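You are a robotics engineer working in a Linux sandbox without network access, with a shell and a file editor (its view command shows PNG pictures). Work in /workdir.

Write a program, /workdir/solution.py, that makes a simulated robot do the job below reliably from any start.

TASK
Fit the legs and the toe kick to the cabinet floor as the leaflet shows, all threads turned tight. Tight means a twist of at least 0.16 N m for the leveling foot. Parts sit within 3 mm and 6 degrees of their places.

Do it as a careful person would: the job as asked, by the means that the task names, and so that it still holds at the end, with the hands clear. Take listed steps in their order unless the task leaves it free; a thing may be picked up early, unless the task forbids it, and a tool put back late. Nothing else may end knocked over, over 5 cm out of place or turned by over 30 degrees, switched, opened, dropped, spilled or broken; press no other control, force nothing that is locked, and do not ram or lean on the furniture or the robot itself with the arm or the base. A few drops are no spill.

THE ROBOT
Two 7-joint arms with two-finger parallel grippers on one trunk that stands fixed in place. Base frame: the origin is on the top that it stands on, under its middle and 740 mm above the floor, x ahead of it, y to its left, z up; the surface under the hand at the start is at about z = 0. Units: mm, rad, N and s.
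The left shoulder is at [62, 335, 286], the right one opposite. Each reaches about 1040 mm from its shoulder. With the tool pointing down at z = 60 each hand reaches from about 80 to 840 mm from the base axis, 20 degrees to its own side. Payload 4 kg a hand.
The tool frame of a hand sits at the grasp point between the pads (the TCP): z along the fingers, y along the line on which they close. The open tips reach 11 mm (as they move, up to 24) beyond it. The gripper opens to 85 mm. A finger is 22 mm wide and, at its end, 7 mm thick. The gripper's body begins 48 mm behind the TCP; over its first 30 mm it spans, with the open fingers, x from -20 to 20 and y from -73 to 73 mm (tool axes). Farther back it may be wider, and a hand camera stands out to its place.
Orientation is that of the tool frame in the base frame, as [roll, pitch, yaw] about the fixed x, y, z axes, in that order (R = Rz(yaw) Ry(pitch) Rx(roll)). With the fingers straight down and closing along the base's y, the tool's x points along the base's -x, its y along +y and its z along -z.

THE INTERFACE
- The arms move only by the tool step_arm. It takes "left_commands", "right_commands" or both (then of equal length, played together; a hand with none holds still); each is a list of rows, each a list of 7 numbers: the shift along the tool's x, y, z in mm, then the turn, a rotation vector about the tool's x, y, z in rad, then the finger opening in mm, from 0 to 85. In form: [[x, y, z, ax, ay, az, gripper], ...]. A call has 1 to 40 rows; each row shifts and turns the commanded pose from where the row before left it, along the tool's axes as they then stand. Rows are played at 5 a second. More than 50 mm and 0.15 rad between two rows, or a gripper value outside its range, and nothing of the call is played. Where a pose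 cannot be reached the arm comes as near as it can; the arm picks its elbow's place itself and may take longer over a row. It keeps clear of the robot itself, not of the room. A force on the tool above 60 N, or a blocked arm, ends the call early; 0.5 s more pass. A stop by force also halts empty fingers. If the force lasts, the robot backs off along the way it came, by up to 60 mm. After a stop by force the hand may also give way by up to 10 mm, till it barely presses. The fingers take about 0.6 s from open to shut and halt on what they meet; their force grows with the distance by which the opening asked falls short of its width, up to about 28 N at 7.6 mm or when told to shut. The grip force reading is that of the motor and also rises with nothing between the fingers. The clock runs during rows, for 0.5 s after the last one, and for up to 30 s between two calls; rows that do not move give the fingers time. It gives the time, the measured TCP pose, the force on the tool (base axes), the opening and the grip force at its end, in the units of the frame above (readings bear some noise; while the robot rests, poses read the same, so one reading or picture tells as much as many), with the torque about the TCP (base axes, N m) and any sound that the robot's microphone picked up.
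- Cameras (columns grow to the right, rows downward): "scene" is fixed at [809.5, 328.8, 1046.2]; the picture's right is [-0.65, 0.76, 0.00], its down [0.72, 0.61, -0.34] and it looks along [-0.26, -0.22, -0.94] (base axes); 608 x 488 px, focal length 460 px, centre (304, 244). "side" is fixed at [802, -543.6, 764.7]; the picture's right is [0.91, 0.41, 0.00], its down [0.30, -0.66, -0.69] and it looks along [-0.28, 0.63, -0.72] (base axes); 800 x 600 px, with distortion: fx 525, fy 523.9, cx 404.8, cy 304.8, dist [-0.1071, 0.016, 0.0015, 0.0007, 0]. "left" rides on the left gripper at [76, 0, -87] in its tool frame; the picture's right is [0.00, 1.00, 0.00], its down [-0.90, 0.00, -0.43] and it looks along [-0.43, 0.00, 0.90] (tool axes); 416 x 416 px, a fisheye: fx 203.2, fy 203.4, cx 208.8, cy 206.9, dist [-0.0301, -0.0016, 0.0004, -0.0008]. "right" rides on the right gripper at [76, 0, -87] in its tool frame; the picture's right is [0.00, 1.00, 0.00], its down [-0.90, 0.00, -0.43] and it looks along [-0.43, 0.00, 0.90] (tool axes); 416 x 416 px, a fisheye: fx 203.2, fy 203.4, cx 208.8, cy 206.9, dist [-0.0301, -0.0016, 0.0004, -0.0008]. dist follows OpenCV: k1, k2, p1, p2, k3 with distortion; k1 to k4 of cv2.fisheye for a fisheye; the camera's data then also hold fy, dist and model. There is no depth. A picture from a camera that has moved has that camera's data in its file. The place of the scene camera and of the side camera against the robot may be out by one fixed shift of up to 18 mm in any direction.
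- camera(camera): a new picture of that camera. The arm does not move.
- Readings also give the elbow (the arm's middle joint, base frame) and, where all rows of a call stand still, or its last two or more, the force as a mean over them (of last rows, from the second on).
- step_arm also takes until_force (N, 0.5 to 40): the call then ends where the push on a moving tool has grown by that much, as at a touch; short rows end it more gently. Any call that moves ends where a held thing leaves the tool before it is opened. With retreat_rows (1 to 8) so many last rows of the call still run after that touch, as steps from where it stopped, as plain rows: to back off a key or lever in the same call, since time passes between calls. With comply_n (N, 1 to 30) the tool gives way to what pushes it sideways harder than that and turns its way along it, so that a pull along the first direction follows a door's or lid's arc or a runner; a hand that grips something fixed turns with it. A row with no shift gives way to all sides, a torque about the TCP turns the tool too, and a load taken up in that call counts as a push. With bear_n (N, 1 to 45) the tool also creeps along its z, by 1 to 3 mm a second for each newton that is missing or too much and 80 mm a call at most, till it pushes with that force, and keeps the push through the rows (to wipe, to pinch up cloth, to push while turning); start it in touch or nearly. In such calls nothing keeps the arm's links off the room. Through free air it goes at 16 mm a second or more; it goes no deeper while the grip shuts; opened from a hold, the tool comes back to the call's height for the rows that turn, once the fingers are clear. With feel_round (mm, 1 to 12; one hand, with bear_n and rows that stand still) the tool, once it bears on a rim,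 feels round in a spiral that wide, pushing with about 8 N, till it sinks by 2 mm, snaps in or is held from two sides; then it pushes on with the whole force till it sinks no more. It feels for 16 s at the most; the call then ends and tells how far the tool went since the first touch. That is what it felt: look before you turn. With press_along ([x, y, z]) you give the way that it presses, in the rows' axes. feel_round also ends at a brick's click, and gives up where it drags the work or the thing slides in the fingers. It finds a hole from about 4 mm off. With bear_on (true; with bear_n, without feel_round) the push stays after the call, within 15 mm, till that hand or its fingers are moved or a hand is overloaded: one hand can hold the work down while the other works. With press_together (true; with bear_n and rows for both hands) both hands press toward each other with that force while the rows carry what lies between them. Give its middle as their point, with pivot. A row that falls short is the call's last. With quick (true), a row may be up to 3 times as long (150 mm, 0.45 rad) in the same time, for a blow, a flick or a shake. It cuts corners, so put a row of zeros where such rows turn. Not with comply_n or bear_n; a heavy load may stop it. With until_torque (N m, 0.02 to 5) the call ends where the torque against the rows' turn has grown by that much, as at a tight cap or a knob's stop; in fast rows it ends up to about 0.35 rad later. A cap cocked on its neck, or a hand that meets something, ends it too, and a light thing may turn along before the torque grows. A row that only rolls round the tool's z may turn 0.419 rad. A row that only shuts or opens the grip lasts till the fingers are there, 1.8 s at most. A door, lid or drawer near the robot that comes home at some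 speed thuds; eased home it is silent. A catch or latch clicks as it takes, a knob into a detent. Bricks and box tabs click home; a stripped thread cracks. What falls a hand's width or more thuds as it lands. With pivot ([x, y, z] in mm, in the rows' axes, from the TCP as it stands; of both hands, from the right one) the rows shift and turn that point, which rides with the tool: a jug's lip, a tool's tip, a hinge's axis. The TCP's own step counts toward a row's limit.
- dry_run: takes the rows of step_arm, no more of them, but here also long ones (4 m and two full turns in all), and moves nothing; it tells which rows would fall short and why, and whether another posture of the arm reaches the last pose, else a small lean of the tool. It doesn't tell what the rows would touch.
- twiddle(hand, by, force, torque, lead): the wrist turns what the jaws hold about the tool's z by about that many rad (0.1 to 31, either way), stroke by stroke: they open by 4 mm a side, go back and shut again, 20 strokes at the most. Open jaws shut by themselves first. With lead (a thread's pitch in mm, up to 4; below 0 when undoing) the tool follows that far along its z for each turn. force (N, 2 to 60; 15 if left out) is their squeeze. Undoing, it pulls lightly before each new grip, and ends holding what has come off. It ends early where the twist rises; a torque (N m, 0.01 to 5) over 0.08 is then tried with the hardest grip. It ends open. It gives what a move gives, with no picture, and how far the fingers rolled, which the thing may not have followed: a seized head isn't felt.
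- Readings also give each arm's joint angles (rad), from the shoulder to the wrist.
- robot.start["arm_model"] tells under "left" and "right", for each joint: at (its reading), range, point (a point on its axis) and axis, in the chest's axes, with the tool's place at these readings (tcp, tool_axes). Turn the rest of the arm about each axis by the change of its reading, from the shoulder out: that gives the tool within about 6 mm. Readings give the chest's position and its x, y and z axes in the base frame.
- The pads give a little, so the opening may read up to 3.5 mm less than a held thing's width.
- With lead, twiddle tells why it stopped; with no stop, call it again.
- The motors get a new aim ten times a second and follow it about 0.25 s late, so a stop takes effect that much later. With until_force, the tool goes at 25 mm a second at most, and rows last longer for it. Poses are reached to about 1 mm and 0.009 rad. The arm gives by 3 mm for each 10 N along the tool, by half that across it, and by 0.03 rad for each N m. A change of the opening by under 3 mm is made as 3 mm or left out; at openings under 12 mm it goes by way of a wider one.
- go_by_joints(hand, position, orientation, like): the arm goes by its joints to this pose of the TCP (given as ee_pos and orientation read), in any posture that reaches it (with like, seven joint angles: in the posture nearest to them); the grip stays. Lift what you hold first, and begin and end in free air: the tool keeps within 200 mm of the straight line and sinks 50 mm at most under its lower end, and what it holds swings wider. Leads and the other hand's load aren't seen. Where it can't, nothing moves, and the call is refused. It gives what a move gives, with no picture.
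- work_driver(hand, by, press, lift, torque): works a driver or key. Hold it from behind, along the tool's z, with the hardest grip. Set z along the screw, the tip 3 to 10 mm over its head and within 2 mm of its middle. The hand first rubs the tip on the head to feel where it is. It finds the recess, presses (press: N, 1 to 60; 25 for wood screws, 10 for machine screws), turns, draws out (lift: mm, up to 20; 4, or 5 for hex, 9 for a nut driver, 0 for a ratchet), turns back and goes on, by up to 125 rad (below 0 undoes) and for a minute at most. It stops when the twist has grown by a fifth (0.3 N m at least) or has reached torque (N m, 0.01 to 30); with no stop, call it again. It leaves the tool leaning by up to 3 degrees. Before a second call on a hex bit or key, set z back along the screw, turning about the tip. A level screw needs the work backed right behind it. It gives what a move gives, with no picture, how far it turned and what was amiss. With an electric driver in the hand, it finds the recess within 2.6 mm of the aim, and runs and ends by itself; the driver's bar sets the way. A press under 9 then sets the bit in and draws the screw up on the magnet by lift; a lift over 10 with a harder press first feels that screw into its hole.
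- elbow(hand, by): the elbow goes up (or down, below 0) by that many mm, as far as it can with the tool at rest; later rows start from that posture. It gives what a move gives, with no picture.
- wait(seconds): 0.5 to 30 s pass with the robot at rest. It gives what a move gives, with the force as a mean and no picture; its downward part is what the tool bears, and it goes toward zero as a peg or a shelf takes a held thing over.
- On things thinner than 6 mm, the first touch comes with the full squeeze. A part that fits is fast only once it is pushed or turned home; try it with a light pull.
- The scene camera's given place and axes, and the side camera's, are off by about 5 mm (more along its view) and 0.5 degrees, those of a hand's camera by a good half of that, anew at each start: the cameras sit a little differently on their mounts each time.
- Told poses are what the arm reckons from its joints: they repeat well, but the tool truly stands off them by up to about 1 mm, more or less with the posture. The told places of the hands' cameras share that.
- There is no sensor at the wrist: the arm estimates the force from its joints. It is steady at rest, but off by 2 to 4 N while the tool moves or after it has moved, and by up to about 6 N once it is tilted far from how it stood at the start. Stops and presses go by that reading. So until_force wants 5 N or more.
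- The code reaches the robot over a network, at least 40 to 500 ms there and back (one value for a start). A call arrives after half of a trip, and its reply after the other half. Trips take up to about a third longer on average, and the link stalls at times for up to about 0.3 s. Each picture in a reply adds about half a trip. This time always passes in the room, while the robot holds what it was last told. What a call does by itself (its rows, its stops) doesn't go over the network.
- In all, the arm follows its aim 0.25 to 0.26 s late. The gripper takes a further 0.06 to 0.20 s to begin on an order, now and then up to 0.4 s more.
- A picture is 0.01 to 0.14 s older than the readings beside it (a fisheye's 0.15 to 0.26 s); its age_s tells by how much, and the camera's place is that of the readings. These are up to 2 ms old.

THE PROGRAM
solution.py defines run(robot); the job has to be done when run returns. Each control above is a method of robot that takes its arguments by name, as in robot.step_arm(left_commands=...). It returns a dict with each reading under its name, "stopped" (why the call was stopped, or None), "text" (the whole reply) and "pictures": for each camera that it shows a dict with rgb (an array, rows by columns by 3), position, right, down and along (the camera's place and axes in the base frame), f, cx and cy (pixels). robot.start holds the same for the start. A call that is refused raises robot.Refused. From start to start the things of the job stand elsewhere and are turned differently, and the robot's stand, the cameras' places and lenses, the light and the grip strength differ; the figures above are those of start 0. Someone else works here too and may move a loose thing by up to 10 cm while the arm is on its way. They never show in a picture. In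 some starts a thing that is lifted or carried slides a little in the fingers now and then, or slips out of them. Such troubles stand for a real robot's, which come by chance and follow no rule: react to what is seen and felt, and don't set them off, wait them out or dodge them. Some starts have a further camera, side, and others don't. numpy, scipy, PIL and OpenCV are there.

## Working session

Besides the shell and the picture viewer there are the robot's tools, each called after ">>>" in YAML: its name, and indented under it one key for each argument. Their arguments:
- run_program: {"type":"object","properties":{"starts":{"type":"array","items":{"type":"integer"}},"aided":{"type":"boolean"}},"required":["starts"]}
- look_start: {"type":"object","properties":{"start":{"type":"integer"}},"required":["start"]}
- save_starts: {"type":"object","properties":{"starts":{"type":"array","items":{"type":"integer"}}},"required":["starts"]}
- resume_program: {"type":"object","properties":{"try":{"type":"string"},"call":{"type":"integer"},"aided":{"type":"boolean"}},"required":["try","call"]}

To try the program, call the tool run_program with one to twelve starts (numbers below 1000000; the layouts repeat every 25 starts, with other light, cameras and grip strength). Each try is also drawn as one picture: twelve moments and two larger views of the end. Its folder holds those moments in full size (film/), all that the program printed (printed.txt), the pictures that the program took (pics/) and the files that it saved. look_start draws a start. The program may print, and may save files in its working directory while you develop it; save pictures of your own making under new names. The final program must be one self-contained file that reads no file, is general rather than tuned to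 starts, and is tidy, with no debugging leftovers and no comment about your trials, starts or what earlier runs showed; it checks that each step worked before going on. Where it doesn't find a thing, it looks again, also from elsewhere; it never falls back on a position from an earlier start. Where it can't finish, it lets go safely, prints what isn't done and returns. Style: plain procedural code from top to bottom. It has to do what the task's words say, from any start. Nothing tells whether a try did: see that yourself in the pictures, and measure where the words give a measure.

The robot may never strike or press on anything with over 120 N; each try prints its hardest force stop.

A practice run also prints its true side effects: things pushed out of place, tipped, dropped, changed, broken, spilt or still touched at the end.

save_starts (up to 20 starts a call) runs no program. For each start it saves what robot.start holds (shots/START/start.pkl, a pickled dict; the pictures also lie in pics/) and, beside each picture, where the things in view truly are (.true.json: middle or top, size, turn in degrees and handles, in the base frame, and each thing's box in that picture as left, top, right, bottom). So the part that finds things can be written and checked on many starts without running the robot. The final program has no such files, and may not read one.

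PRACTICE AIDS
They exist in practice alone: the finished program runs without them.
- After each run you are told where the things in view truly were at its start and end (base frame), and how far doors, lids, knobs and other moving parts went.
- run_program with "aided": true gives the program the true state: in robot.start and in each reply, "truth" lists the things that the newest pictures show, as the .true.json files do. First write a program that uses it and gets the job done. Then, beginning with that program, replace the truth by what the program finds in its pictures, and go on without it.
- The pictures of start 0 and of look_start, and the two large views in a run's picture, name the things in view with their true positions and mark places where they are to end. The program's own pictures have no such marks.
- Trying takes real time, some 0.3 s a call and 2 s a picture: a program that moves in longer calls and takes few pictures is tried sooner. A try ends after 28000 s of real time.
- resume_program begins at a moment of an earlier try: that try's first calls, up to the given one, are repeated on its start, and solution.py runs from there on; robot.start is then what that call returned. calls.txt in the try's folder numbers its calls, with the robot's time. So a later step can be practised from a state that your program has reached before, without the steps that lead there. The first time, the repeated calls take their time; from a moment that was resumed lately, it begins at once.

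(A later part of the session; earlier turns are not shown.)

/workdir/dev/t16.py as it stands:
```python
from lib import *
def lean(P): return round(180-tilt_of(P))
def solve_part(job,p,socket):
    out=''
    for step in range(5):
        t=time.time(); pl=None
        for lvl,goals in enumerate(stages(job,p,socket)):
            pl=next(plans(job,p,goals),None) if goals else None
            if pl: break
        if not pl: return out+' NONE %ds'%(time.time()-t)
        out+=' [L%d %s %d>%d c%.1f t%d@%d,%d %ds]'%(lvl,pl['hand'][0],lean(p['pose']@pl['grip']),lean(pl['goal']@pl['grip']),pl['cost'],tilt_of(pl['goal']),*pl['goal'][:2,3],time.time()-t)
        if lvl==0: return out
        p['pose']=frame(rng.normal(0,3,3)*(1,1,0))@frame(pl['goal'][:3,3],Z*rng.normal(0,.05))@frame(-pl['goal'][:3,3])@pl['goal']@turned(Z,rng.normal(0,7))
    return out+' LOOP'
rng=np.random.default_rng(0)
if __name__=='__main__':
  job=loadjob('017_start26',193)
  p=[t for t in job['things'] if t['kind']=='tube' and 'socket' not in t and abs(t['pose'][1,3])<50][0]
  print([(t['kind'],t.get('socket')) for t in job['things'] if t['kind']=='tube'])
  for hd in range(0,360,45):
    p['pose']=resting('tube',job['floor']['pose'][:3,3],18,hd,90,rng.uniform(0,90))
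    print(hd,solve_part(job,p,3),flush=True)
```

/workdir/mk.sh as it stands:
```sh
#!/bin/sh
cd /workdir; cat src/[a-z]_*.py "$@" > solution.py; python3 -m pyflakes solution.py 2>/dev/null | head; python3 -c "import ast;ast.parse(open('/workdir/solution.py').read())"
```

```bash
cd /workdir; cat src/f_plans.py src/g_looks.py; tail -12 src/h_job.py
```

```text
# ---------------------------------------------------------------- planning

APPROACH = 60           # the straight last stretch to a grip, and the first one away from it
ABOVE_ALL = 150         # no part of the job stands as high as this
PARKING = (480, 420, 290)       # where the left hand waits; the right one mirrors it
LEANS = (0, 10, 20, *range(30, 181, 15))
# Ways to grip: the point between the pads, the width there, the camera's headings round the part,
# how far the finger tips may reach past that point (the farther, the firmer), and a cost.
HOLDS = {"tube": [((0, 0, 74), 32, range(0, 360, 15), (17, 12, 7, 3), 0),
                  ((0, 0, 42), 32, range(0, 360, 15), (8, 3), 1.5)],
         "foot": [((0, 0, 35), 47.5, range(15, 360, 30), (9, 4.5, 2), 0),
                  ((0, 0, 13), 19, range(0, 360, 15), (9, 5), 1)],
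         "ring": [((0, 0, 10), 41, (0, 180), (7, 4), 0), ((7.5, 0, 10), 56, (90, 270), (6.5, 4), 1),
                  ((39, 0, 14), 30, (0, 180), (4,), 7)],
         "board": [((0, 0, 67), 12, (90, 270), (19,), 0)]}
RESTING_TILTS = {"tube": [[0], [90]], "ring": [[0], [90]], "foot": [[0], [61, 90], [180]], "board": []}
# How far above its seat a part first meets what takes it.
TRAVEL_IN = {"tube": 22, "ring": 68, "foot": 16, "board": 100}
SHOVE = 40              # how far a part that cannot be gripped is pushed


def shifted(poses, shift):
    poses = np.array(poses)
    poses[..., :3, 3] += shift
    return poses


def at_height(pose, height):
    return shifted(pose, Z * (height - pose[2, 3]))


def backed(poses, distance):
    """Tool poses drawn back along the fingers."""
    return shifted(poses, -distance * poses[..., :3, 2])


def obstacles(job, hand, *left_out):
    other = HANDS[1 - HANDS.index(hand)]
    return ([thing for thing in job["things"] if not any(thing is out for out in left_out)]
            + [{"kind": "gripper", "pose": tool_pose(job, other)}])


def room(tool, opening, things, load=None):
    """How near the gripper, and the part that it holds, come to the table or a thing; 30 at most."""
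    points = gripper_shape(int(opening))["points"]
    if load is not None:
        points = np.vstack([points, apply(load["held"], SHAPES[load["kind"]]["edges"][::3, 0])])
    points = apply(tool, points)
    least = min(30, points[:, 2].min())
    for thing in things:
        shape = SHAPES[thing["kind"]]
        near = np.linalg.norm(points - apply(thing["pose"], shape["middle"]), axis=1) < shape["radius"] + 30
        if near.any():
            least = min(least, distance_to(shape, thing["pose"], points[near]).min())
    return least


def raised(arm, pose, height, slope=0.3):
    """The pose lifted towards a height, as far as the arm gets with ease. A stretched arm gets
    higher if it also comes nearer, with this slope."""
    inward = unit((arm["shoulder"] - pose[:3, 3]) * (1, 1, 0))
    poses = np.array([shifted(pose, up * way) for up in np.linspace(0, max(0, height - pose[2, 3]), 8)
                      for way in (Z + slope * inward, Z)])
    return poses[max([0, *np.nonzero(np.isfinite(strain(arm, poses)))[0]])]


def routes(job, hand, goal, opening, load=None):
    """Free ways to a goal: the poses between which the arm goes by its joints, high enough for it."""
    arm, start, things = job["arms"][hand], tool_pose(job, hand), obstacles(job, hand, load)
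    hangs = 30 if load is None else SHAPES[load["kind"]]["radius"] * (2 if load["kind"] != "board" else 0.6)
    heights = [ABOVE_ALL + hangs + extra for extra in (0, 40, -30, 90)]
    if apart(goal[:3, 3], start[:3, 3]) < 130:
        heights = [0, max(start[2, 3], goal[2, 3]) + 30] + heights
    hub = pointing_down((480, SIDE[hand] * 250, 240))
    margin = min(16, max(room(raised(arm, start, height), opening, things, load) for height in heights)) - 1
    for between, slope, height in itertools.product(([], [hub]), (0, 0.3), heights):
        corners = [raised(arm, pose, height, slope) for pose in [start, *between, goal]]
        joints = posture(arm, np.array(corners))
        joints[0] += joints_of(job, hand) - posture(arm, start)
        swept = (forward(arm, angles) for first, last in zip(joints, joints[1:])
                 for angles in np.linspace(first, last, int(np.abs(last - first).max() / 0.07) + 2))
        if (all(room(pose, opening, things, load) > margin for pose in swept)
                and all(room(pose, opening, things, load) > min(5, room(end, opening, things, load) - 1)
                        for end, corner in ((start, corners[0]), (goal, corners[-1]))
                        for pose in line(end, corner, 20))):
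            yield corners


def viewpoints(job, hand, place, taken, part=None):
    """Tool poses from which the camera sees a place, best first, and not as the taken views do."""
    arm, things, start = job["arms"][hand], obstacles(job, hand), tool_pose(job, hand)
    options = list(itertools.product(range(0, 360, 20), (-30, -15, 0, 15, 30, 45), (115, 170)))
    poses = np.array([pointing_down(place, heading, lean) @ frame((0, 0, -distance))
                      for heading, lean, distance in options])
    eyes = poses[:, :3, :3] @ np.array([76, 0, -87]) + poses[:, :3, 3]
    costs = (strain(arm, poses) + [abs(lean + 10) / 40 + distance / 150 for _, lean, distance in options]
             + np.linalg.norm(poses[:, :3, :3] - start[:3, :3], axis=(1, 2)) / 4)
    for view in taken:
        costs += np.clip(unit(eyes - place) @ unit(view["camera"][:3, 3] - place) - 0.8, 0, 1) * 20
    screens = [(SHAPES[thing["kind"]], thing["pose"]) for thing in things
               if thing is not part or thing["kind"] == "board"]
    for index in np.argsort(costs)[:np.isfinite(costs).sum()]:
        if room(poses[index], 85, things) > 20 and all(
                entry_of_rays(shape, pose, eyes[index], place[None])[0] > 0.95 for shape, pose in screens):
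            yield poses[index]


@functools.lru_cache(maxsize=None)
def grips_of(kind):
    """All grips on a kind of part: the tool in the part's frame, the width, and a cost."""
    grips = []
    for point, width, headings, depths, cost in HOLDS[kind]:
        for heading, depth, lean in itertools.product(headings, depths, {*LEANS, *(-a for a in LEANS)}):
            end_on = max(0, 1 - abs(lean - 25) / 22) if kind == "tube" else 0
            grips.append((pointing_down(point, heading, lean) @ frame((0, 0, depth - finger_tip(width))),
                          width, 0.6 * (1 - depth / depths[0]) + 1.5 * end_on + cost))
    return [np.array(column) for column in zip(*grips)]


def hover_over(tools, kind):
    """From where the camera sees both the held part and the place that takes it."""
    aside = 30 + 70 * tools[..., 2:3, 0].clip(0)        # a lean brings the camera over the part
    return shifted(tools, Z * (TRAVEL_IN[kind] + 35) - aside * unit(tools[..., :3, 0] * (1, 1, 0)))


def lean_cost(tools, most):
    leans = np.degrees(np.arccos(np.clip(-tools[..., 2, 2], -1, 1)))
    return np.where(leans < most, leans / 45 + (leans / 45) ** 2, np.inf)


def reach_cost(job, hand, *tools):
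    """The most strain in poses that the hand takes in turn, which keep off where the other one waits."""
    waiting = np.multiply(PARKING, (1, -SIDE[hand], 1))
    return np.where(apart(tools[0][..., :3, 3], waiting) > 170,
                    np.max([strain(job["arms"][hand], poses) for poses in tools], axis=0), np.inf)


def free_opening(tool, width, part, things, margin):
    """The widest fitting opening with which the fingers can come to a grip and leave it, or None.

    With the part in them they have to pass straight up or down, with this margin.
    """
    if room(tool, width, things) < 1.4 or any(room(shifted(tool, Z * up), width, things) < margin
                                              for up in (20, 45, 75)):
        return None
    for opening in (width + 24, width + 12):
        if all(room(backed(tool, back), opening, things) > 1.4 + back / 15
               and room(backed(tool, back), opening, [part]) > 1 for back in (0, 15, 35, APPROACH)):
            return opening
    return None


def plans(job, part, goals, start=None):
    """Ways to bring a part from its place, or a start, to one of the goals, best first.

    A goal is a pose and the cost of going on from there, which is nothing for a seat.
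    """
    kind, things, options = part["kind"], others(job, part), []
    start = part["pose"] if start is None else start
    ends, end_costs = np.array([pose for pose, _ in goals]), np.array([cost for _, cost in goals])
    steep = np.isfinite(lean_cost(start @ grips_of(kind)[0], 62))
    grips, widths, grip_costs = (column[steep] for column in grips_of(kind))
    takes, puts = start @ grips, ends[None] @ grips[:, None]
    put_costs = end_costs + 1.5 * lean_cost(puts, np.where(end_costs > 0, 62, 52))
    for hand in HANDS:
        costs = (grip_costs + lean_cost(takes, 62) + max(0, -SIDE[hand] * start[1, 3]) / 80
                 + reach_cost(job, hand, takes, backed(takes, APPROACH), shifted(takes, Z * 80)))
        pairs = np.nonzero(np.isfinite(costs[:, None] + put_costs))
        totals = costs[pairs[0]] + put_costs[pairs] + reach_cost(
            job, hand, puts[pairs], backed(puts[pairs], APPROACH), hover_over(puts[pairs], kind))
        options += [(total, hand, grip, end) for total, grip, end in zip(totals, *pairs) if total < np.inf]
    openings = {}
    for cost, hand, grip, end in sorted(options):
        take, put, width = takes[grip], puts[grip, end], widths[grip]
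        if grip not in openings:
            openings[grip] = free_opening(take, width, dict(part, pose=start), things, 1.4)
        release = openings[grip] and free_opening(put, width, dict(part, pose=ends[end]), things,
                                                  9 if end_costs[end] else 2.5)
        if release:
            yield {"hand": hand, "grip": grips[grip], "width": width, "opening": openings[grip],
                   "release": release, "goal": ends[end], "cost": cost}


def seat_of(job, kind, socket):
    """Where a part belongs. A foot's seat is where it stands in the bore, before it is turned."""
    floor = job["floor"]["pose"]
    if kind == "board":
        return floor @ frame((115.3, 0, PANEL_TOP))
    return floor @ frame((*SOCKETS[socket], {"tube": PANEL_TOP, "ring": SOCKET_TOP, "foot": 92}[kind]))


def seat_goals(job, kind, socket):
    turns = {"tube": range(0, 360, 90), "foot": range(0, 360, 15)}.get(kind, [0])
    return [(seat_of(job, kind, socket) @ turned(Z, angle), 0) for angle in turns]


def rest_goals(job, part, tilts, onward):
    """Free places to set a part down with such tilts, from which it can go on to an onward goal."""
    kind, goals, roll = part["kind"], [], np.degrees(np.arctan2(*part["pose"][2, :2]))
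    places = [apply(job["floor"]["pose"], (x, 0, PANEL_TOP)) for x in (0, -70, 70)]
    if any(tilts):
        places += [(x, y, 0) for x in (440, 500, 560, 620) for y in range(-495, 496, 55)]
    for place, heading, tilt in itertools.product(places, range(0, 360, 30), tilts):
        pose = resting(kind, place, place[2], heading, tilt, roll)
        points = apply(pose, SHAPES[kind]["edges"][:, 0])
        if all(distance_to(SHAPES[thing["kind"]], thing["pose"], points).min() > 12
               for thing in others(job, part) if not (place[2] and thing is job["floor"])):
            goals += [(pose, 0.1 + plan["cost"] + 0.6 * (not place[2]))
                      for plan in itertools.islice(plans(job, part, onward, pose), 1)]
    return goals


def cheapest(goals, tilts, count):
    """The best goals of each tilt."""
    goals = sorted(goals, key=lambda goal: goal[1])
    return [goal for tilt in tilts for goal in [g for g in goals if abs(tilt_of(g[0]) - tilt) < 1][:count]]


def stages(job, part, socket):
    """Goals for a part: its seat, and then rests upright, lying and upside down, each a step farther."""
    onward = seat_goals(job, part["kind"], socket)
    yield onward
    for tilts in RESTING_TILTS[part["kind"]]:
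        goals = rest_goals(job, part, tilts, onward)
        onward = onward + cheapest(goals, tilts, 36 // len(tilts))
        if any(tilts) and tilt_of(part["pose"]) > 150:      # it can be laid down on any of its sides
            goals = [(pose @ turned(Z, angle), cost) for pose, cost in cheapest(goals, tilts, 30)
                     for angle in range(0, 360, 30)]
        yield goals


def shoves(job, part):
    """Pushes with shut fingers that bring a part into the open, best first: hand, tool pose, shift."""
    things, middle = others(job, part), middle_of(part)
    level = top_below(things, middle)
    body = apply(part["pose"], SHAPES[part["kind"]]["edges"][::3, 0]) + (0, 0, 4)
    around = np.array([(*(middle[:2] + offset), level + 8) for radius in (25, 45, 65) for offset in circle(radius)])

    def blocked(points):
        return sum((distance_to(SHAPES[thing["kind"]], thing["pose"], points) < 0).sum() for thing in things)

    for way in sorted(np.c_[circle(1), np.zeros(24)],
                      key=lambda way: blocked(around + way * SHOVE) + job["random"].uniform(0, 8)):
        end = middle + way * SHOVE
        if (end[0] > 660 or abs(end[1]) > 520 or top_below(things, end) != level
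                or any(blocked(body + way * SHOVE * share) for share in (0.5, 1))):
            continue
        for height, heading in itertools.product((5, 14, 23), range(0, 360, 30)):
            over = pointing_down((*middle[:2], level + height + finger_tip(0)), heading)
            tool = next(tool for tool in (shifted(over, -way * back) for back in itertools.count(15, 3))
                        if room(tool, 0, [part]) > 4)
            path = np.array([shifted(tool, way * (SHOVE + 5) * share + Z * up)
                             for share in (0, 0.3, 0.6, 1) for up in (0, 25, APPROACH)])
            hand = min(HANDS, key=lambda hand: reach_cost(job, hand, path).max())
            if np.isfinite(reach_cost(job, hand, path).max()) and all(room(pose, 0, things) > 2 for pose in path):
                yield hand, tool, way * (SHOVE + 5)


# ---------------------------------------------------------------- getting about and looking

NEEDED = {"tube": 4, "ring": 2, "foot": 4, "board": 1}
# Place and heading of the left hand for the pictures of the table; the right one mirrors them.
SURVEY = [(590, 480, 270, 90), (380, 430, 230, 100), (440, 290, 270, 90), (620, 290, 270, 90),
          (590, 120, 270, 90), (400, 130, 270, 90), (350, -10, 270, 90), (540, -20, 270, 90),
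          (390, 210, 270, -90), (560, 440, 270, -90)]
# The same, from the floor's middle, for the pictures that tell how the camera sits.
FLOOR_VIEWS = [(0, 100, 190, -90), (0, -10, 130, -90), (-60, 0, 130, 0), (0, 10, 130, 90), (-80, 60, 200, 0)]


def others(job, *left_out):
    return [thing for thing in job["things"] if not any(thing is out for out in left_out)]


def middle_of(part):
    return apply(part["pose"], SHAPES[part["kind"]]["middle"])


def nearer_hand(part):
    return "left" if middle_of(part)[1] > 0 else "right"


def loose(job, kind):
    return [part for part in job["things"] if part["kind"] == kind and "socket" not in part]


def fitted(job, kind, socket):
    return next((part for part in job["things"] if part["kind"] == kind and part.get("socket") == socket), None)


def missing_kinds(job):
    return [kind for kind, count in NEEDED.items() if sum(t["kind"] == kind for t in job["things"]) < count]


def look(job, hand):
    picture = job["robot"].camera(camera=hand)["pictures"][hand]
    view = view_of(picture, hand, tool_pose(job, hand), job["last"][hand + "_grip_width"])
    return develop(job, view) if hand in job["wood"] else view


def set_fingers(job, hand, opening):
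    return play(job, hand, [tool_pose(job, hand)], opening)


def travel(job, hand, goal, opening=None, load=None):
    """Takes the tool to a goal on a free way. Returns why it failed, or None."""
    opening = job["opening"][hand] if opening is None else opening
    widest = job["last"][hand + "_grip_width"] if load else max(opening, job["opening"][hand])
    stop = "no free way"
    for refusals in range(3):
        corners = next(itertools.islice(routes(job, hand, goal, widest, load), refusals, None), None)
        if corners is None:
            break
        stop = None
        if corners[0][2, 3] > tool_pose(job, hand)[2, 3] + 3:
            stop = move(job, hand, corners[0], opening)
        elif opening != job["opening"][hand]:
            stop = set_fingers(job, hand, opening)
        for corner in corners[1:]:
            stop = stop or swing_to(job, hand, corner)
        if corners[-1][2, 3] > goal[2, 3] + 1:
            stop = stop or move(job, hand, goal)
        if not (stop or "").startswith("refused"):
            break
    if not stop and np.linalg.norm((tool_pose(job, hand) - goal)[:3, 3]) > 8:
        stop = "fell short"
    return stop


def park(job, hand):
    """Takes the hand up and to its own side, out of the other's way."""
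    goal = pointing_down(np.multiply(PARKING, (1, SIDE[hand], 1)))
    if np.abs(tool_pose(job, hand) - goal).max() > 10 and travel(job, hand, goal, 85):
        move(job, hand, raised(job["arms"][hand], tool_pose(job, hand), PARKING[2]))
        swing_to(job, hand, goal)


def work_with(job, hand):
    park(job, HANDS[1 - HANDS.index(hand)])


def tour(job, hand, stations, origin=(0, 0, 0), load=None):
    """Pictures from a list of places and headings, as far as the hand gets to them."""
    poses = [pointing_down(np.add(origin, (x, SIDE[hand] * y, z)), SIDE[hand] * heading)
             for x, y, z, heading in stations]
    return [look(job, hand) for pose in poses
            if np.isfinite(strain(job["arms"][hand], pose)) and not travel(job, hand, pose, load=load)]


def look_at(job, hand, place, views, part=None):
    """Adds to the views one of the place from a new side."""
    for pose in itertools.islice(viewpoints(job, hand, np.array(place), views, part), 3):
        if not travel(job, hand, pose):
            return views + [look(job, hand)]
    return views


def shift_floor(job, pose):
    """Gives the floor a new pose; what is fitted to it goes along."""
    change = frame(pose[:3, 3] * (1, 1, 0)) @ turned(Z, yaw_of(pose)) @ inverse(job["floor"]["pose"])
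    for thing in job["things"]:
        if thing is job["floor"] or "socket" in thing:
            thing["pose"] = change @ thing["pose"]


def check_floor(job, views):
    """Updates the floor's pose from close views. False if it is not where it was."""
    pose, matched = fit("sockets", job["floor"]["pose"], views, (3, 3, 0.01, 0.01, 0.01, 1),
                        others(job, job["floor"]), reaches=(7, 5, 3, 2.5, 2.5))
    if matched > 0.35:
        shift_floor(job, pose)
    return matched > 0.35


def find_floor(job, views):
    pose, quality = find_big("floor", views, others(job, job["floor"]))
    if quality > 0.5:
        shift_floor(job, pose)
    return quality > 0.5


def follow_floor(job, hand, view, load=None):
    """Checks the floor in a close view. If it is not there, finds it anew and returns False."""
    if check_floor(job, [view]):
        return True
    find_floor(job, tour(job, hand, SURVEY[2:9], load=load) or [view])
    return False


def find_parts(job, views, cells):
    """Adds the missing parts that the views show over these cells of the table, and returns them."""
    added = []
    for group, key, radius in ((["board"], "orange", 200), (["tube", "ring", "foot"], "dark", 35)):
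        for place in lumps(views, job["things"], cells, key, radius) if set(group) & {*missing_kinds(job)} else []:
            kinds = [kind for kind in missing_kinds(job) if kind in group]
            if kinds and all(np.linalg.norm(middle_of(part) - place) > 25 for part in added):
                part = identify(place, kinds, views, job["things"])
                if (part and part["purity"] > 0.3 and (part["matched"] > 0.3 or key == "orange")
                        and not off_table(middle_of(part))):
                    added.append(part)
                    job["things"].append(part)
    return added


def search_legs(job, place=(0, 0, 0), radius=np.inf):
    """Looks for missing rings and feet on the tubes near a place."""
    for kind, tube in itertools.product(ON_LEG, [part for part in job["things"] if part["kind"] == "tube"]):
        if kind not in missing_kinds(job) or apart(middle_of(tube), place) > radius:
            continue
        if all(apart(middle_of(tube), middle_of(part)) > 15 for part in job["things"] if part["kind"] == kind):
            hand, views = nearer_hand(tube), []
            work_with(job, hand)
            for _ in range(3):
                views = look_at(job, hand, middle_of(tube), views, tube)
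            part = views and identify_on_leg(kind, tube, views, job["things"])
            if part:
                job["things"].append({**part, "seen by": hand})


def calibrate_cameras(job, views):
    """Measures the cameras' colours and how they sit. False if the floor is not to be seen."""
    for hand in HANDS:
        job["wood"][hand] = wood_colour([view for view in views if view["hand"] == hand])
    if not find_floor(job, [develop(job, view) for view in views]):
        return False
    for hand in HANDS[::-1]:
        work_with(job, hand)
        close = tour(job, hand, FLOOR_VIEWS, job["floor"]["pose"][:3, 3])
        own = close + [develop(job, view) for view in views if view["hand"] == hand]
        mount = job["mounts"][hand]
        if calibrate(job, hand, job["floor"]["pose"], own)[1] < 0.45:
            job["mounts"][hand] = mount
            return False
    return True


def survey(job):
    """Looks over the whole table and finds everything anew that is not fitted."""
    views, aside = [], job["random"].uniform(-30, 30, 3) * job["calibrated"]
    for hand in HANDS:
        work_with(job, hand)
        views += tour(job, hand, SURVEY, aside)
    if any(sum(view["hand"] == hand for view in views) < 4 for hand in HANDS):
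        return
    job["calibrated"] = job["calibrated"] or calibrate_cameras(job, views)
    before = job["things"]
    job["things"] = [thing for thing in before if thing["kind"] in ("arm base", "floor") or "socket" in thing]
    floor_seen = find_floor(job, [develop(job, view) for view in views])
    for kind in ("rack", "stand", "leaflet"):
        pose, quality = find_big(kind, views, job["things"])
        job["things"] += ([{"kind": kind, "pose": pose}] if quality > 0.4
                          else [thing for thing in before if thing["kind"] == kind])
    if floor_seen:
        find_parts(job, views, TABLE)
        search_legs(job)


def search_near(job, hand, part, views=()):
    """Forgets where a part was, and looks for it round that place, then all over the table.

    If it has moved untouched, other things may have moved too.
    """
    missing, accounted_for = missing_kinds(job), part.get("touched")
    job["things"], place, views = others(job, part), middle_of(part), list(views)
    for _ in range(4 - len(views)):
        views = look_at(job, hand, (*place[:2], 70), views)
    first = np.clip((place[:2] - TABLE[0, 0]) // CELL - 40, 0, None).astype(int)
    cells = TABLE[first[0]:first[0] + 81, first[1]:first[1] + 81]
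    for found in find_parts(job, views, cells) if views and cells.size else []:
        found["failures"] = part.get("failures", 0)
        if apart(middle_of(found), place) < 25:
            accounted_for = True
            if found["kind"] != "board":
                found["seen by"] = hand
    search_legs(job, place, 70)
    if set(missing_kinds(job)) - set(missing) or not accounted_for:
        survey(job)


def inspect(job, hand, part):
    """Measures a loose part from close by, or finds where it has gone."""
    work_with(job, hand)
    views = []
    for mark in (MARKS[part["kind"]] * 2)[:2]:
        views = look_at(job, hand, apply(part["pose"], mark), views, part)
    pose, matched = refine(part["kind"], part["pose"], views, others(job, part)) if views else (None, 0)
    if matched > (0.45 if part["kind"] == "board" else 0.6):
        part["pose"], part["seen by"] = pose, hand
    else:
        search_near(job, hand, part, views)
            break
        if action == "search" or count % 5 == 0:
            survey(job)
        elif action == "tighten":
            tighten(job, fitted(job, "foot", socket))
        else:
            fit_part(job, kind, socket)
        recheck(job)
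    for hand in HANDS:
        park(job, hand)
    for kind, socket in open_steps(job):
        print("Not done:", kind, socket)
```

```bash
cd /workdir; ./mk.sh; awk 'length>110{print FILENAME":"FNR": "length}' src/*.py; python3 - <<'E'
import ast,re
s=open('/workdir/solution.py').read(); t=ast.parse(s)
names=[]
for n in t.body:
    if isinstance(n,ast.FunctionDef): names.append(n.name)
    elif isinstance(n,ast.Assign):
        for x in ast.walk(n.targets[0]):
            if isinstance(x,ast.Name): names.append(x.id)
used={}
for x in ast.walk(t):
    if isinstance(x,ast.Name) and isinstance(x.ctx,ast.Load): used[x.id]=used.get(x.id,0)+1
print([n for n in names if n not in used])
for f in t.body:
    if isinstance(f,ast.FunctionDef):
        loads={x.id for x in ast.walk(f) if isinstance(x,ast.Name) and isinstance(x.ctx,ast.Load)}
        st={x.id for x in ast.walk(f) if isinstance(x,ast.Name) and isinstance(x.ctx,ast.Store)}|{a.arg for a in f.args.args}
        u=st-loads-{'_'}
        if u: print(f.name,u)
E
ls runs | tail -30; cat dev/ev.sh dev/lg.sh; sed -n 80,120p dev/wrap.py
```

```text
src/b_things.py:42: 115
src/d_search.py:192: 111
src/e_motion.py:115: 113
src/f_plans.py:239: 116
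src/f_plans.py:257: 114
src/g_looks.py:31: 112
src/g_looks.py:137: 115
src/g_looks.py:153: 111
src/h_job.py:202: 111
src/h_job.py:223: 111
src/h_job.py:264: 113
src/h_job.py:355: 111
src/h_job.py:357: 111
src/h_job.py:395: 113
['run']
025_start110
025_start111
026_start109
027_start109
028_start110
029_start104
030_start112
030_start113
030_start114
030_start115
030_start116
030_start117
030_start118
030_start119
030_start120
030_start121
030_start122
030_start32
032_start120
032_start123
032_start124
032_start125
032_start126
032_start127
032_start128
032_start129
032_start130
032_start131
032_start132
032_start133
#!/bin/sh
# notable events of runs
for d in /workdir/runs/$1_*; do echo "== $(basename $d)"; grep -E "left the tool|REFUSED|TRAVEL FAILED|< take => False|< insert => False|< confirm => False|hang_board => False|> survey|> search_near|> lay_down|> set_down|thud|crack|Traceback" $d/log.txt | sed 's/  */ /g; s/; the commanded.*//' | grep -v "TRAVEL FAILED.*left the tool" | tail -n +2 | cut -c1-${2:-110} | head -${3:-14}; done
#!/bin/sh
# lg.sh run from_t to_t [width]
awk -v a=$2 -v b=$3 '{t=substr($0,2,6)+0} t>=a&&t<=b' /workdir/runs/*$1/log.txt | grep -v "find_big\|fit rack\|fit stand\|fit leaflet\|> push_in\|< measure_in\|> confirm\|> insert\|> take\|fit sockets.* m0\.[5-9]" | sed 's/truetilt/tt/; s/step_arm //; s/stopped in row/row/; s/ (\(left\|right\) hand)//; s/< lower.*) \([0-9] [0-9]* =>\)/lower \1/; s/  */ /g; s/\[ /[/g' | cut -c1-${4:-170}
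            return r
        return call
_run=run
def run(robot):
    _S['log']=open('log.txt','w'); _S['rec']=open('rec.pkl','wb')
    try: _run(_Robot(robot))
    except SystemExit: pass
    except Exception: _log(_tb.format_exc()); print(_tb.format_exc()[-900:])
    print('time',_S['t'],'calls',_S['n'],'cpu',round(_tm.process_time()))
import os as _os
def _dumpjob(job):
    _pk.dump({k:v for k,v in job.items() if k!='robot'},open('job_%d.pkl'%_S['n'],'wb'))
def _saving(name):
    f=globals()[name]
    def g(job,*a,**k):
        if name=='hang_board': job['dev']=a
        _dumpjob(job); return f(job,*a,**k)
    globals()[name]=g
for _n in ('fit_part','tighten','hang_board'): _saving(_n)
_prepare=prepare
def prepare(robot):
    if robot.start.get('time',0)<1: return _prepare(robot)
    def gap(f):
        l=_pk.load(open(f,'rb'))['last']; return sum(np.abs(np.subtract(l[k],robot.start[k])).sum() for k in ('left_ee_pos','right_ee_pos'))+abs(l['time']-robot.start['time'])/10
    f=min(['/workdir/runs/'+x for x in open('/workdir/dev/resume.txt').read().split()],key=gap); job=_pk.load(open(f,'rb')); job['robot']=robot; print('resume',f,round(gap(f),1))
    _S['n']=int(f.split('job_')[1][:-4]); _S['t']=robot.start['time']
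    if 'experiment' in globals(): experiment(job); job['calibrated']=False
    return job
def _traceleg():
    f=identify_on_leg
    def g(kind,tube,*a):
        _S['infit']=_S.get('infit',0)+1; R=[]; f0=globals()['fit']
        def spy(*a,**k): r=f0(*a,**k); R.append(r); return r
        globals()['fit']=spy
        try: r=f(kind,tube,*a)
        finally: _S['infit']-=1; globals()['fit']=f0
        P,m=max(R,key=lambda r:r[1]); _log('on_leg',kind,tube.get('socket'),_ps(P),'m%.2f'%m,_vs_truth(kind,P)); return r
    globals()['identify_on_leg']=g
_traceleg()
```

```bash
cd /workdir; grep -nE "< choose|> inspect|> fit_part" runs/032_start133/log.txt | sed 's/  */ /g' | cut -c1-190 | sed -n 14,50p
```

```text
95:[ 305.1 #139] < choose tube 3 => [tube(353.8 -386.9 0.1|y41.1 t0.4) plan<right w32 o56 cost0.7 lean10> True]
96:[ 305.1 #139] > inspect right tube(353.8 -386.9 0.1|y41.1 t0.4)
98:[ 313.8 #145] < choose tube 3 => [tube(354.5 -386.2 -0.3|y34.4 t0.3) plan<right w32 o56 cost0.7 lean10> True]
116:[ 343.2 #163] > fit_part ring 1
117:[ 343.2 #163] < choose ring 1 => [ring(590.4 392.8 33.7|y0.3 t0.6) plan<left w41 o65 cost0.3 lean0> True]
118:[ 343.2 #163] > inspect left ring(590.4 392.8 33.7|y0.3 t0.6)
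120:[ 356.9 #170] < choose ring 1 => [ring(590.4 392.6 33.6|y0.2 t1.1) plan<left w41 o65 cost0.3 lean0> True]
128:[ 378.7 #181] > inspect left ring(543.0 -108.8 192.2|y0.3 t0.2)
133:[ 399.2 #189] > fit_part ring 1
134:[ 399.2 #189] < choose ring 1 => [ring(505.3 392.7 33.6|y-0.1 t0.4) plan<left w41 o65 cost0.3 lean0> True]
135:[ 399.2 #189] > inspect left ring(505.3 392.7 33.6|y-0.1 t0.4)
137:[ 418.5 #195] < choose ring 1 => [ring(505.1 392.1 33.4|y0.5 t0.9) plan<left w41 o65 cost0.3 lean0> True]
164:[ 472.6 #230] > fit_part ring 0
165:[ 472.6 #230] < choose ring 0 => [ring(702.0 15.4 -0.0|y-101.3 t1.5) plan<right w56 o80 cost2.3 lean10> True]
166:[ 472.6 #230] > inspect right ring(702.0 15.4 -0.0|y-101.3 t1.5)
168:[ 487.1 #237] < choose ring 0 => [ring(701.1 11.6 -0.3|y-101.3 t0.3) plan<left w41 o65 cost1.9 lean10> True]
169:[ 487.1 #237] > inspect left ring(701.1 11.6 -0.3|y-101.3 t0.3)
171:[ 505.1 #244] < choose ring 0 => [ring(701.7 14.9 -0.5|y-101.8 t1.0) plan<right w56 o80 cost2.4 lean10> True]
172:[ 505.1 #244] > inspect right ring(701.7 14.9 -0.5|y-101.8 t1.0)
174:[ 522.8 #251] < choose ring 0 => [ring(701.2 11.8 -0.0|y-100.9 t0.5) plan<left w41 o65 cost1.7 lean10> True]
175:[ 522.8 #251] > inspect left ring(701.2 11.8 -0.0|y-100.9 t0.5)
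177:[ 542.4 #258] > fit_part ring 0
178:[ 542.4 #258] < choose ring 0 => [ring(701.4 15.2 -0.4|y-101.9 t1.4) plan<right w56 o80 cost2.3 lean10> True]
179:[ 542.4 #258] > inspect right ring(701.4 15.2 -0.4|y-101.9 t1.4)
181:[ 560.1 #265] < choose ring 0 => [ring(701.0 11.7 0.5|y-101.9 t0.2) plan<left w41 o65 cost1.9 lean10> True]
182:[ 560.1 #265] > inspect left ring(701.0 11.7 0.5|y-101.9 t0.2)
184:[ 578.2 #272] < choose ring 0 => [ring(701.9 15.2 -0.2|y-101.3 t0.5) plan<left w41 o65 cost1.9 lean10> True]
204:[ 621.7 #291] > fit_part foot 1
205:[ 621.7 #291] < choose foot 1 => [foot(660.2 328.7 4.2|y3.4 t8.8) plan<left w48 o72 cost0.9 lean10> True]
206:[ 621.7 #291] > inspect left foot(660.2 328.7 4.2|y3.4 t8.8)
211:[ 644.0 #301] < choose foot 1 => [foot(430.3 521.8 0.5|y-4.6 t1.1) plan<left w48 o72 cost1.1 lean0> True]
212:[ 644.0 #301] > inspect left foot(430.3 521.8 0.5|y-4.6 t1.1)
214:[ 656.7 #307] < choose foot 1 => [foot(430.1 521.4 -0.3|y-4.3 t0.4) plan<left w48 o72 cost1.0 lean0> True]
241:[ 798.9 #341] > fit_part foot 3
242:[ 798.9 #341] < choose foot 3 => [foot(515.4 308.3 6.0|y16.0 t1.4) plan<left w48 o72 cost0.4 lean0> True]
243:[ 798.9 #341] > inspect left foot(515.4 308.3 6.0|y16.0 t1.4)
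245:[ 816.1 #348] < choose foot 3 => [foot(515.9 307.5 6.2|y15.0 t0.6) plan<left w48 o72 cost0.4 lean0> True]
```

```bash
cd /workdir; dev/ev.sh 032 130 30 | sed -n '/start130/,/start131/p'; cat dev/ed.py; cat dev/t23.py
```

```text
== 032_start130
[ 207.3 #77] * step_arm right {} p [ 538.4 -481.2 146.7] F [ 0.4 -0.5 -0.4] w 0.0 dt1.8 stopped in row 6 (right hand): the held th
[ 217.2 #83] > search_near right tube(538.6 -481.0 66.8|y15.8 t0.3) [view view]
[ 255.3 #99] * step_arm right {} p [ 657.8 -360.4 160.6] F [ 0.5 0.9 -0.9] w 3.6 dt2.5 stopped in row 8 (right hand): the held thi
[ 258.7 #101] * step_arm right {} p [ 657.9 -360.3 220.6] F [-0.5 0. -1.3] w 56.0 dt1.9 heard: thud, thud
[ 266.8 #105] > search_near right tube(657.2 -360.8 79.6|y49.3 t0.1) [view view]
[ 283.0 #109] > survey 
[ 414.1 #155] * step_arm right {} p [ 540.4 -480.6 155.7] F [ 1. -1. -0.7] w 0.0 dt1.8 stopped in row 7 (right hand): the held thi
[ 417.3 #157] * step_arm right {} p [ 541. -480.2 215.8] F [ 0.3 -0.8 -0.3] w 56.0 dt1.7 heard: thud
[ 423.6 #161] > search_near right tube(539.4 -481.0 75.6|y15.3 t0.4) [view view]
[ 501.6 #201] * step_arm right {} p [ 270.8 -301.7 159.6] F [ 0.7 -1. 1. ] w 0.0 dt2.1 stopped in row 8 (right hand): the held thi
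[ 509.4 #207] > search_near right tube(270.2 -302.1 79.6|y10.9 t0.2) [view view]
[ 545.6 #223] * go_by_joints right {} p [ 400.9 -344. 234.1] F [-0.1 -1.1 -0.3] w 0.0 dt3.8 heard: thud stopped (right hand): the 
[ 553.2 #229] > search_near right tube(335.4 -315.9 179.4|y59.2 t61.3) [view view]
[ 591.6 #240] TRAVEL FAILED left (162.0 -283.1 89.4|y-90.2 t157.1) no free way
[ 610.6 #244] TRAVEL FAILED left (161.9 -283.9 89.1|y-93.1 t157.3) no free way
[ 629.1 #248] TRAVEL FAILED left (161.8 -284.2 89.3|y-94.2 t157.4) no free way
[ 648.7 #252] TRAVEL FAILED left (161.1 -284.1 89.5|y-95.6 t157.8) no free way
[ 666.9 #256] > survey 
[ 794.1 #302] TRAVEL FAILED left (161.1 -284.2 89.7|y-95.1 t158.0) no free way
[ 812.7 #306] TRAVEL FAILED left (162.1 -282.1 89.1|y-87.2 t157.5) no free way
[ 831.0 #310] TRAVEL FAILED left (162.5 -282.1 88.9|y-87.1 t157.1) no free way
[ 848.9 #314] TRAVEL FAILED left (162.1 -282.7 89.3|y-89.4 t157.4) no free way
[ 866.8 #318] > survey 
[ 991.8 #364] > search_near right tube(141.9 -258.0 20.4|y-25.3 t102.5) [view view]
[ 998.1 #368] > survey 
[1154.5 #415] > survey 
[1297.3 #463] TRAVEL FAILED left (161.2 -283.4 89.5|y-92.7 t157.8) no free way
[1315.7 #467] TRAVEL FAILED left (161.4 -283.2 89.4|y-92.0 t157.7) no free way
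== 032_start131
def sub(f,a,b,n=1):
    f='/workdir/src/'+f; s=open(f).read(); assert s.count(a)==n,(f,a,s.count(a)); open(f,'w').write(s.replace(a,b))
def between(f,a,b,new):
    f='/workdir/src/'+f; s=open(f).read(); assert s.count(a)==1,(f,a,s.count(a)); i=s.index(a); j=s.index(b,i+1) if b else len(s); open(f,'w').write(s[:i]+new+s[j:])
from t7 import *
from t16 import solve_part
import t16
def free(job,p,pose):
    pts=apply(pose,SHAPES[p['kind']]['edges'][:,0])
    return all(distance_to(SHAPES[t['kind']],t['pose'],pts).min()>-0.5 for t in others(job,p))
if sys.argv[1]=='layouts':
  for s in map(int,sys.argv[2:]):
    job=world(s); out=f'{s}:'
    for kind,socks in (('tube',[0,2,1,3]),('ring',[1,0]),('foot',[1,3,0,2]),('board',[0])):
        for p in sorted([t for t in job['things'] if t['kind']==kind],key=lambda p:tilt_of(p['pose'])):
            so=socks.pop(0); at=p['pose'][:2,3].round(); tl=round(tilt_of(p['pose'])); r=solve_part(job,p,so)
            if not r.startswith(' [L0') or ' 0>0' not in r and float(r.split(' c')[1].split()[0])>4: out+=f' {kind}{at}t{tl}{r}'
            p['pose']=shifted(seat_of(job,kind,so),-12*Z*(kind=='foot')); p['socket']=so
    print(out,flush=True)
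else:
  kind=sys.argv[1]; tilt=int(sys.argv[2]); rng=np.random.default_rng(int(sys.argv[3]))
  for trial in range(int(sys.argv[4])):
    s=rng.integers(25); job=world(s); n=rng.integers(NEEDED[kind]); order=[0,2,1,3] if kind!='ring' else [1,0]
    for k in NEEDED:
        for i,p in enumerate([t for t in job['things'] if t['kind']==k]):
            if k==kind and i==n: break
            so=(order if k!='ring' else [1,0])[i]; p['pose']=shifted(seat_of(job,k,so),-12*Z*(k=='foot')); p['socket']=so
        if k==kind: break
    o=p['pose'][:3,3]
    while True:
        place=o+(job['floor']['pose'][:3,3]-o)*rng.choice([0,rng.uniform(0,1.2)])+rng.normal(0,45,3)
        pose=resting(kind,place,top_below(job['things'],place),rng.uniform(0,360),tilt,rng.uniform(0,360) if kind!='ring' else -9)
        if free(job,p,pose) and place[0]<700: break
    p['pose']=pose
    if len(sys.argv)>5:
        if str(trial) in sys.argv[5:]: pickle.dump((job,p,order[n]),open(f'/tmp/case_{kind}_{trial}.pkl','wb'))
        continue
    print(s,n,place[:2].round(),top_below(job['things'],place),solve_part(job,p,order[n]),flush=True)
```

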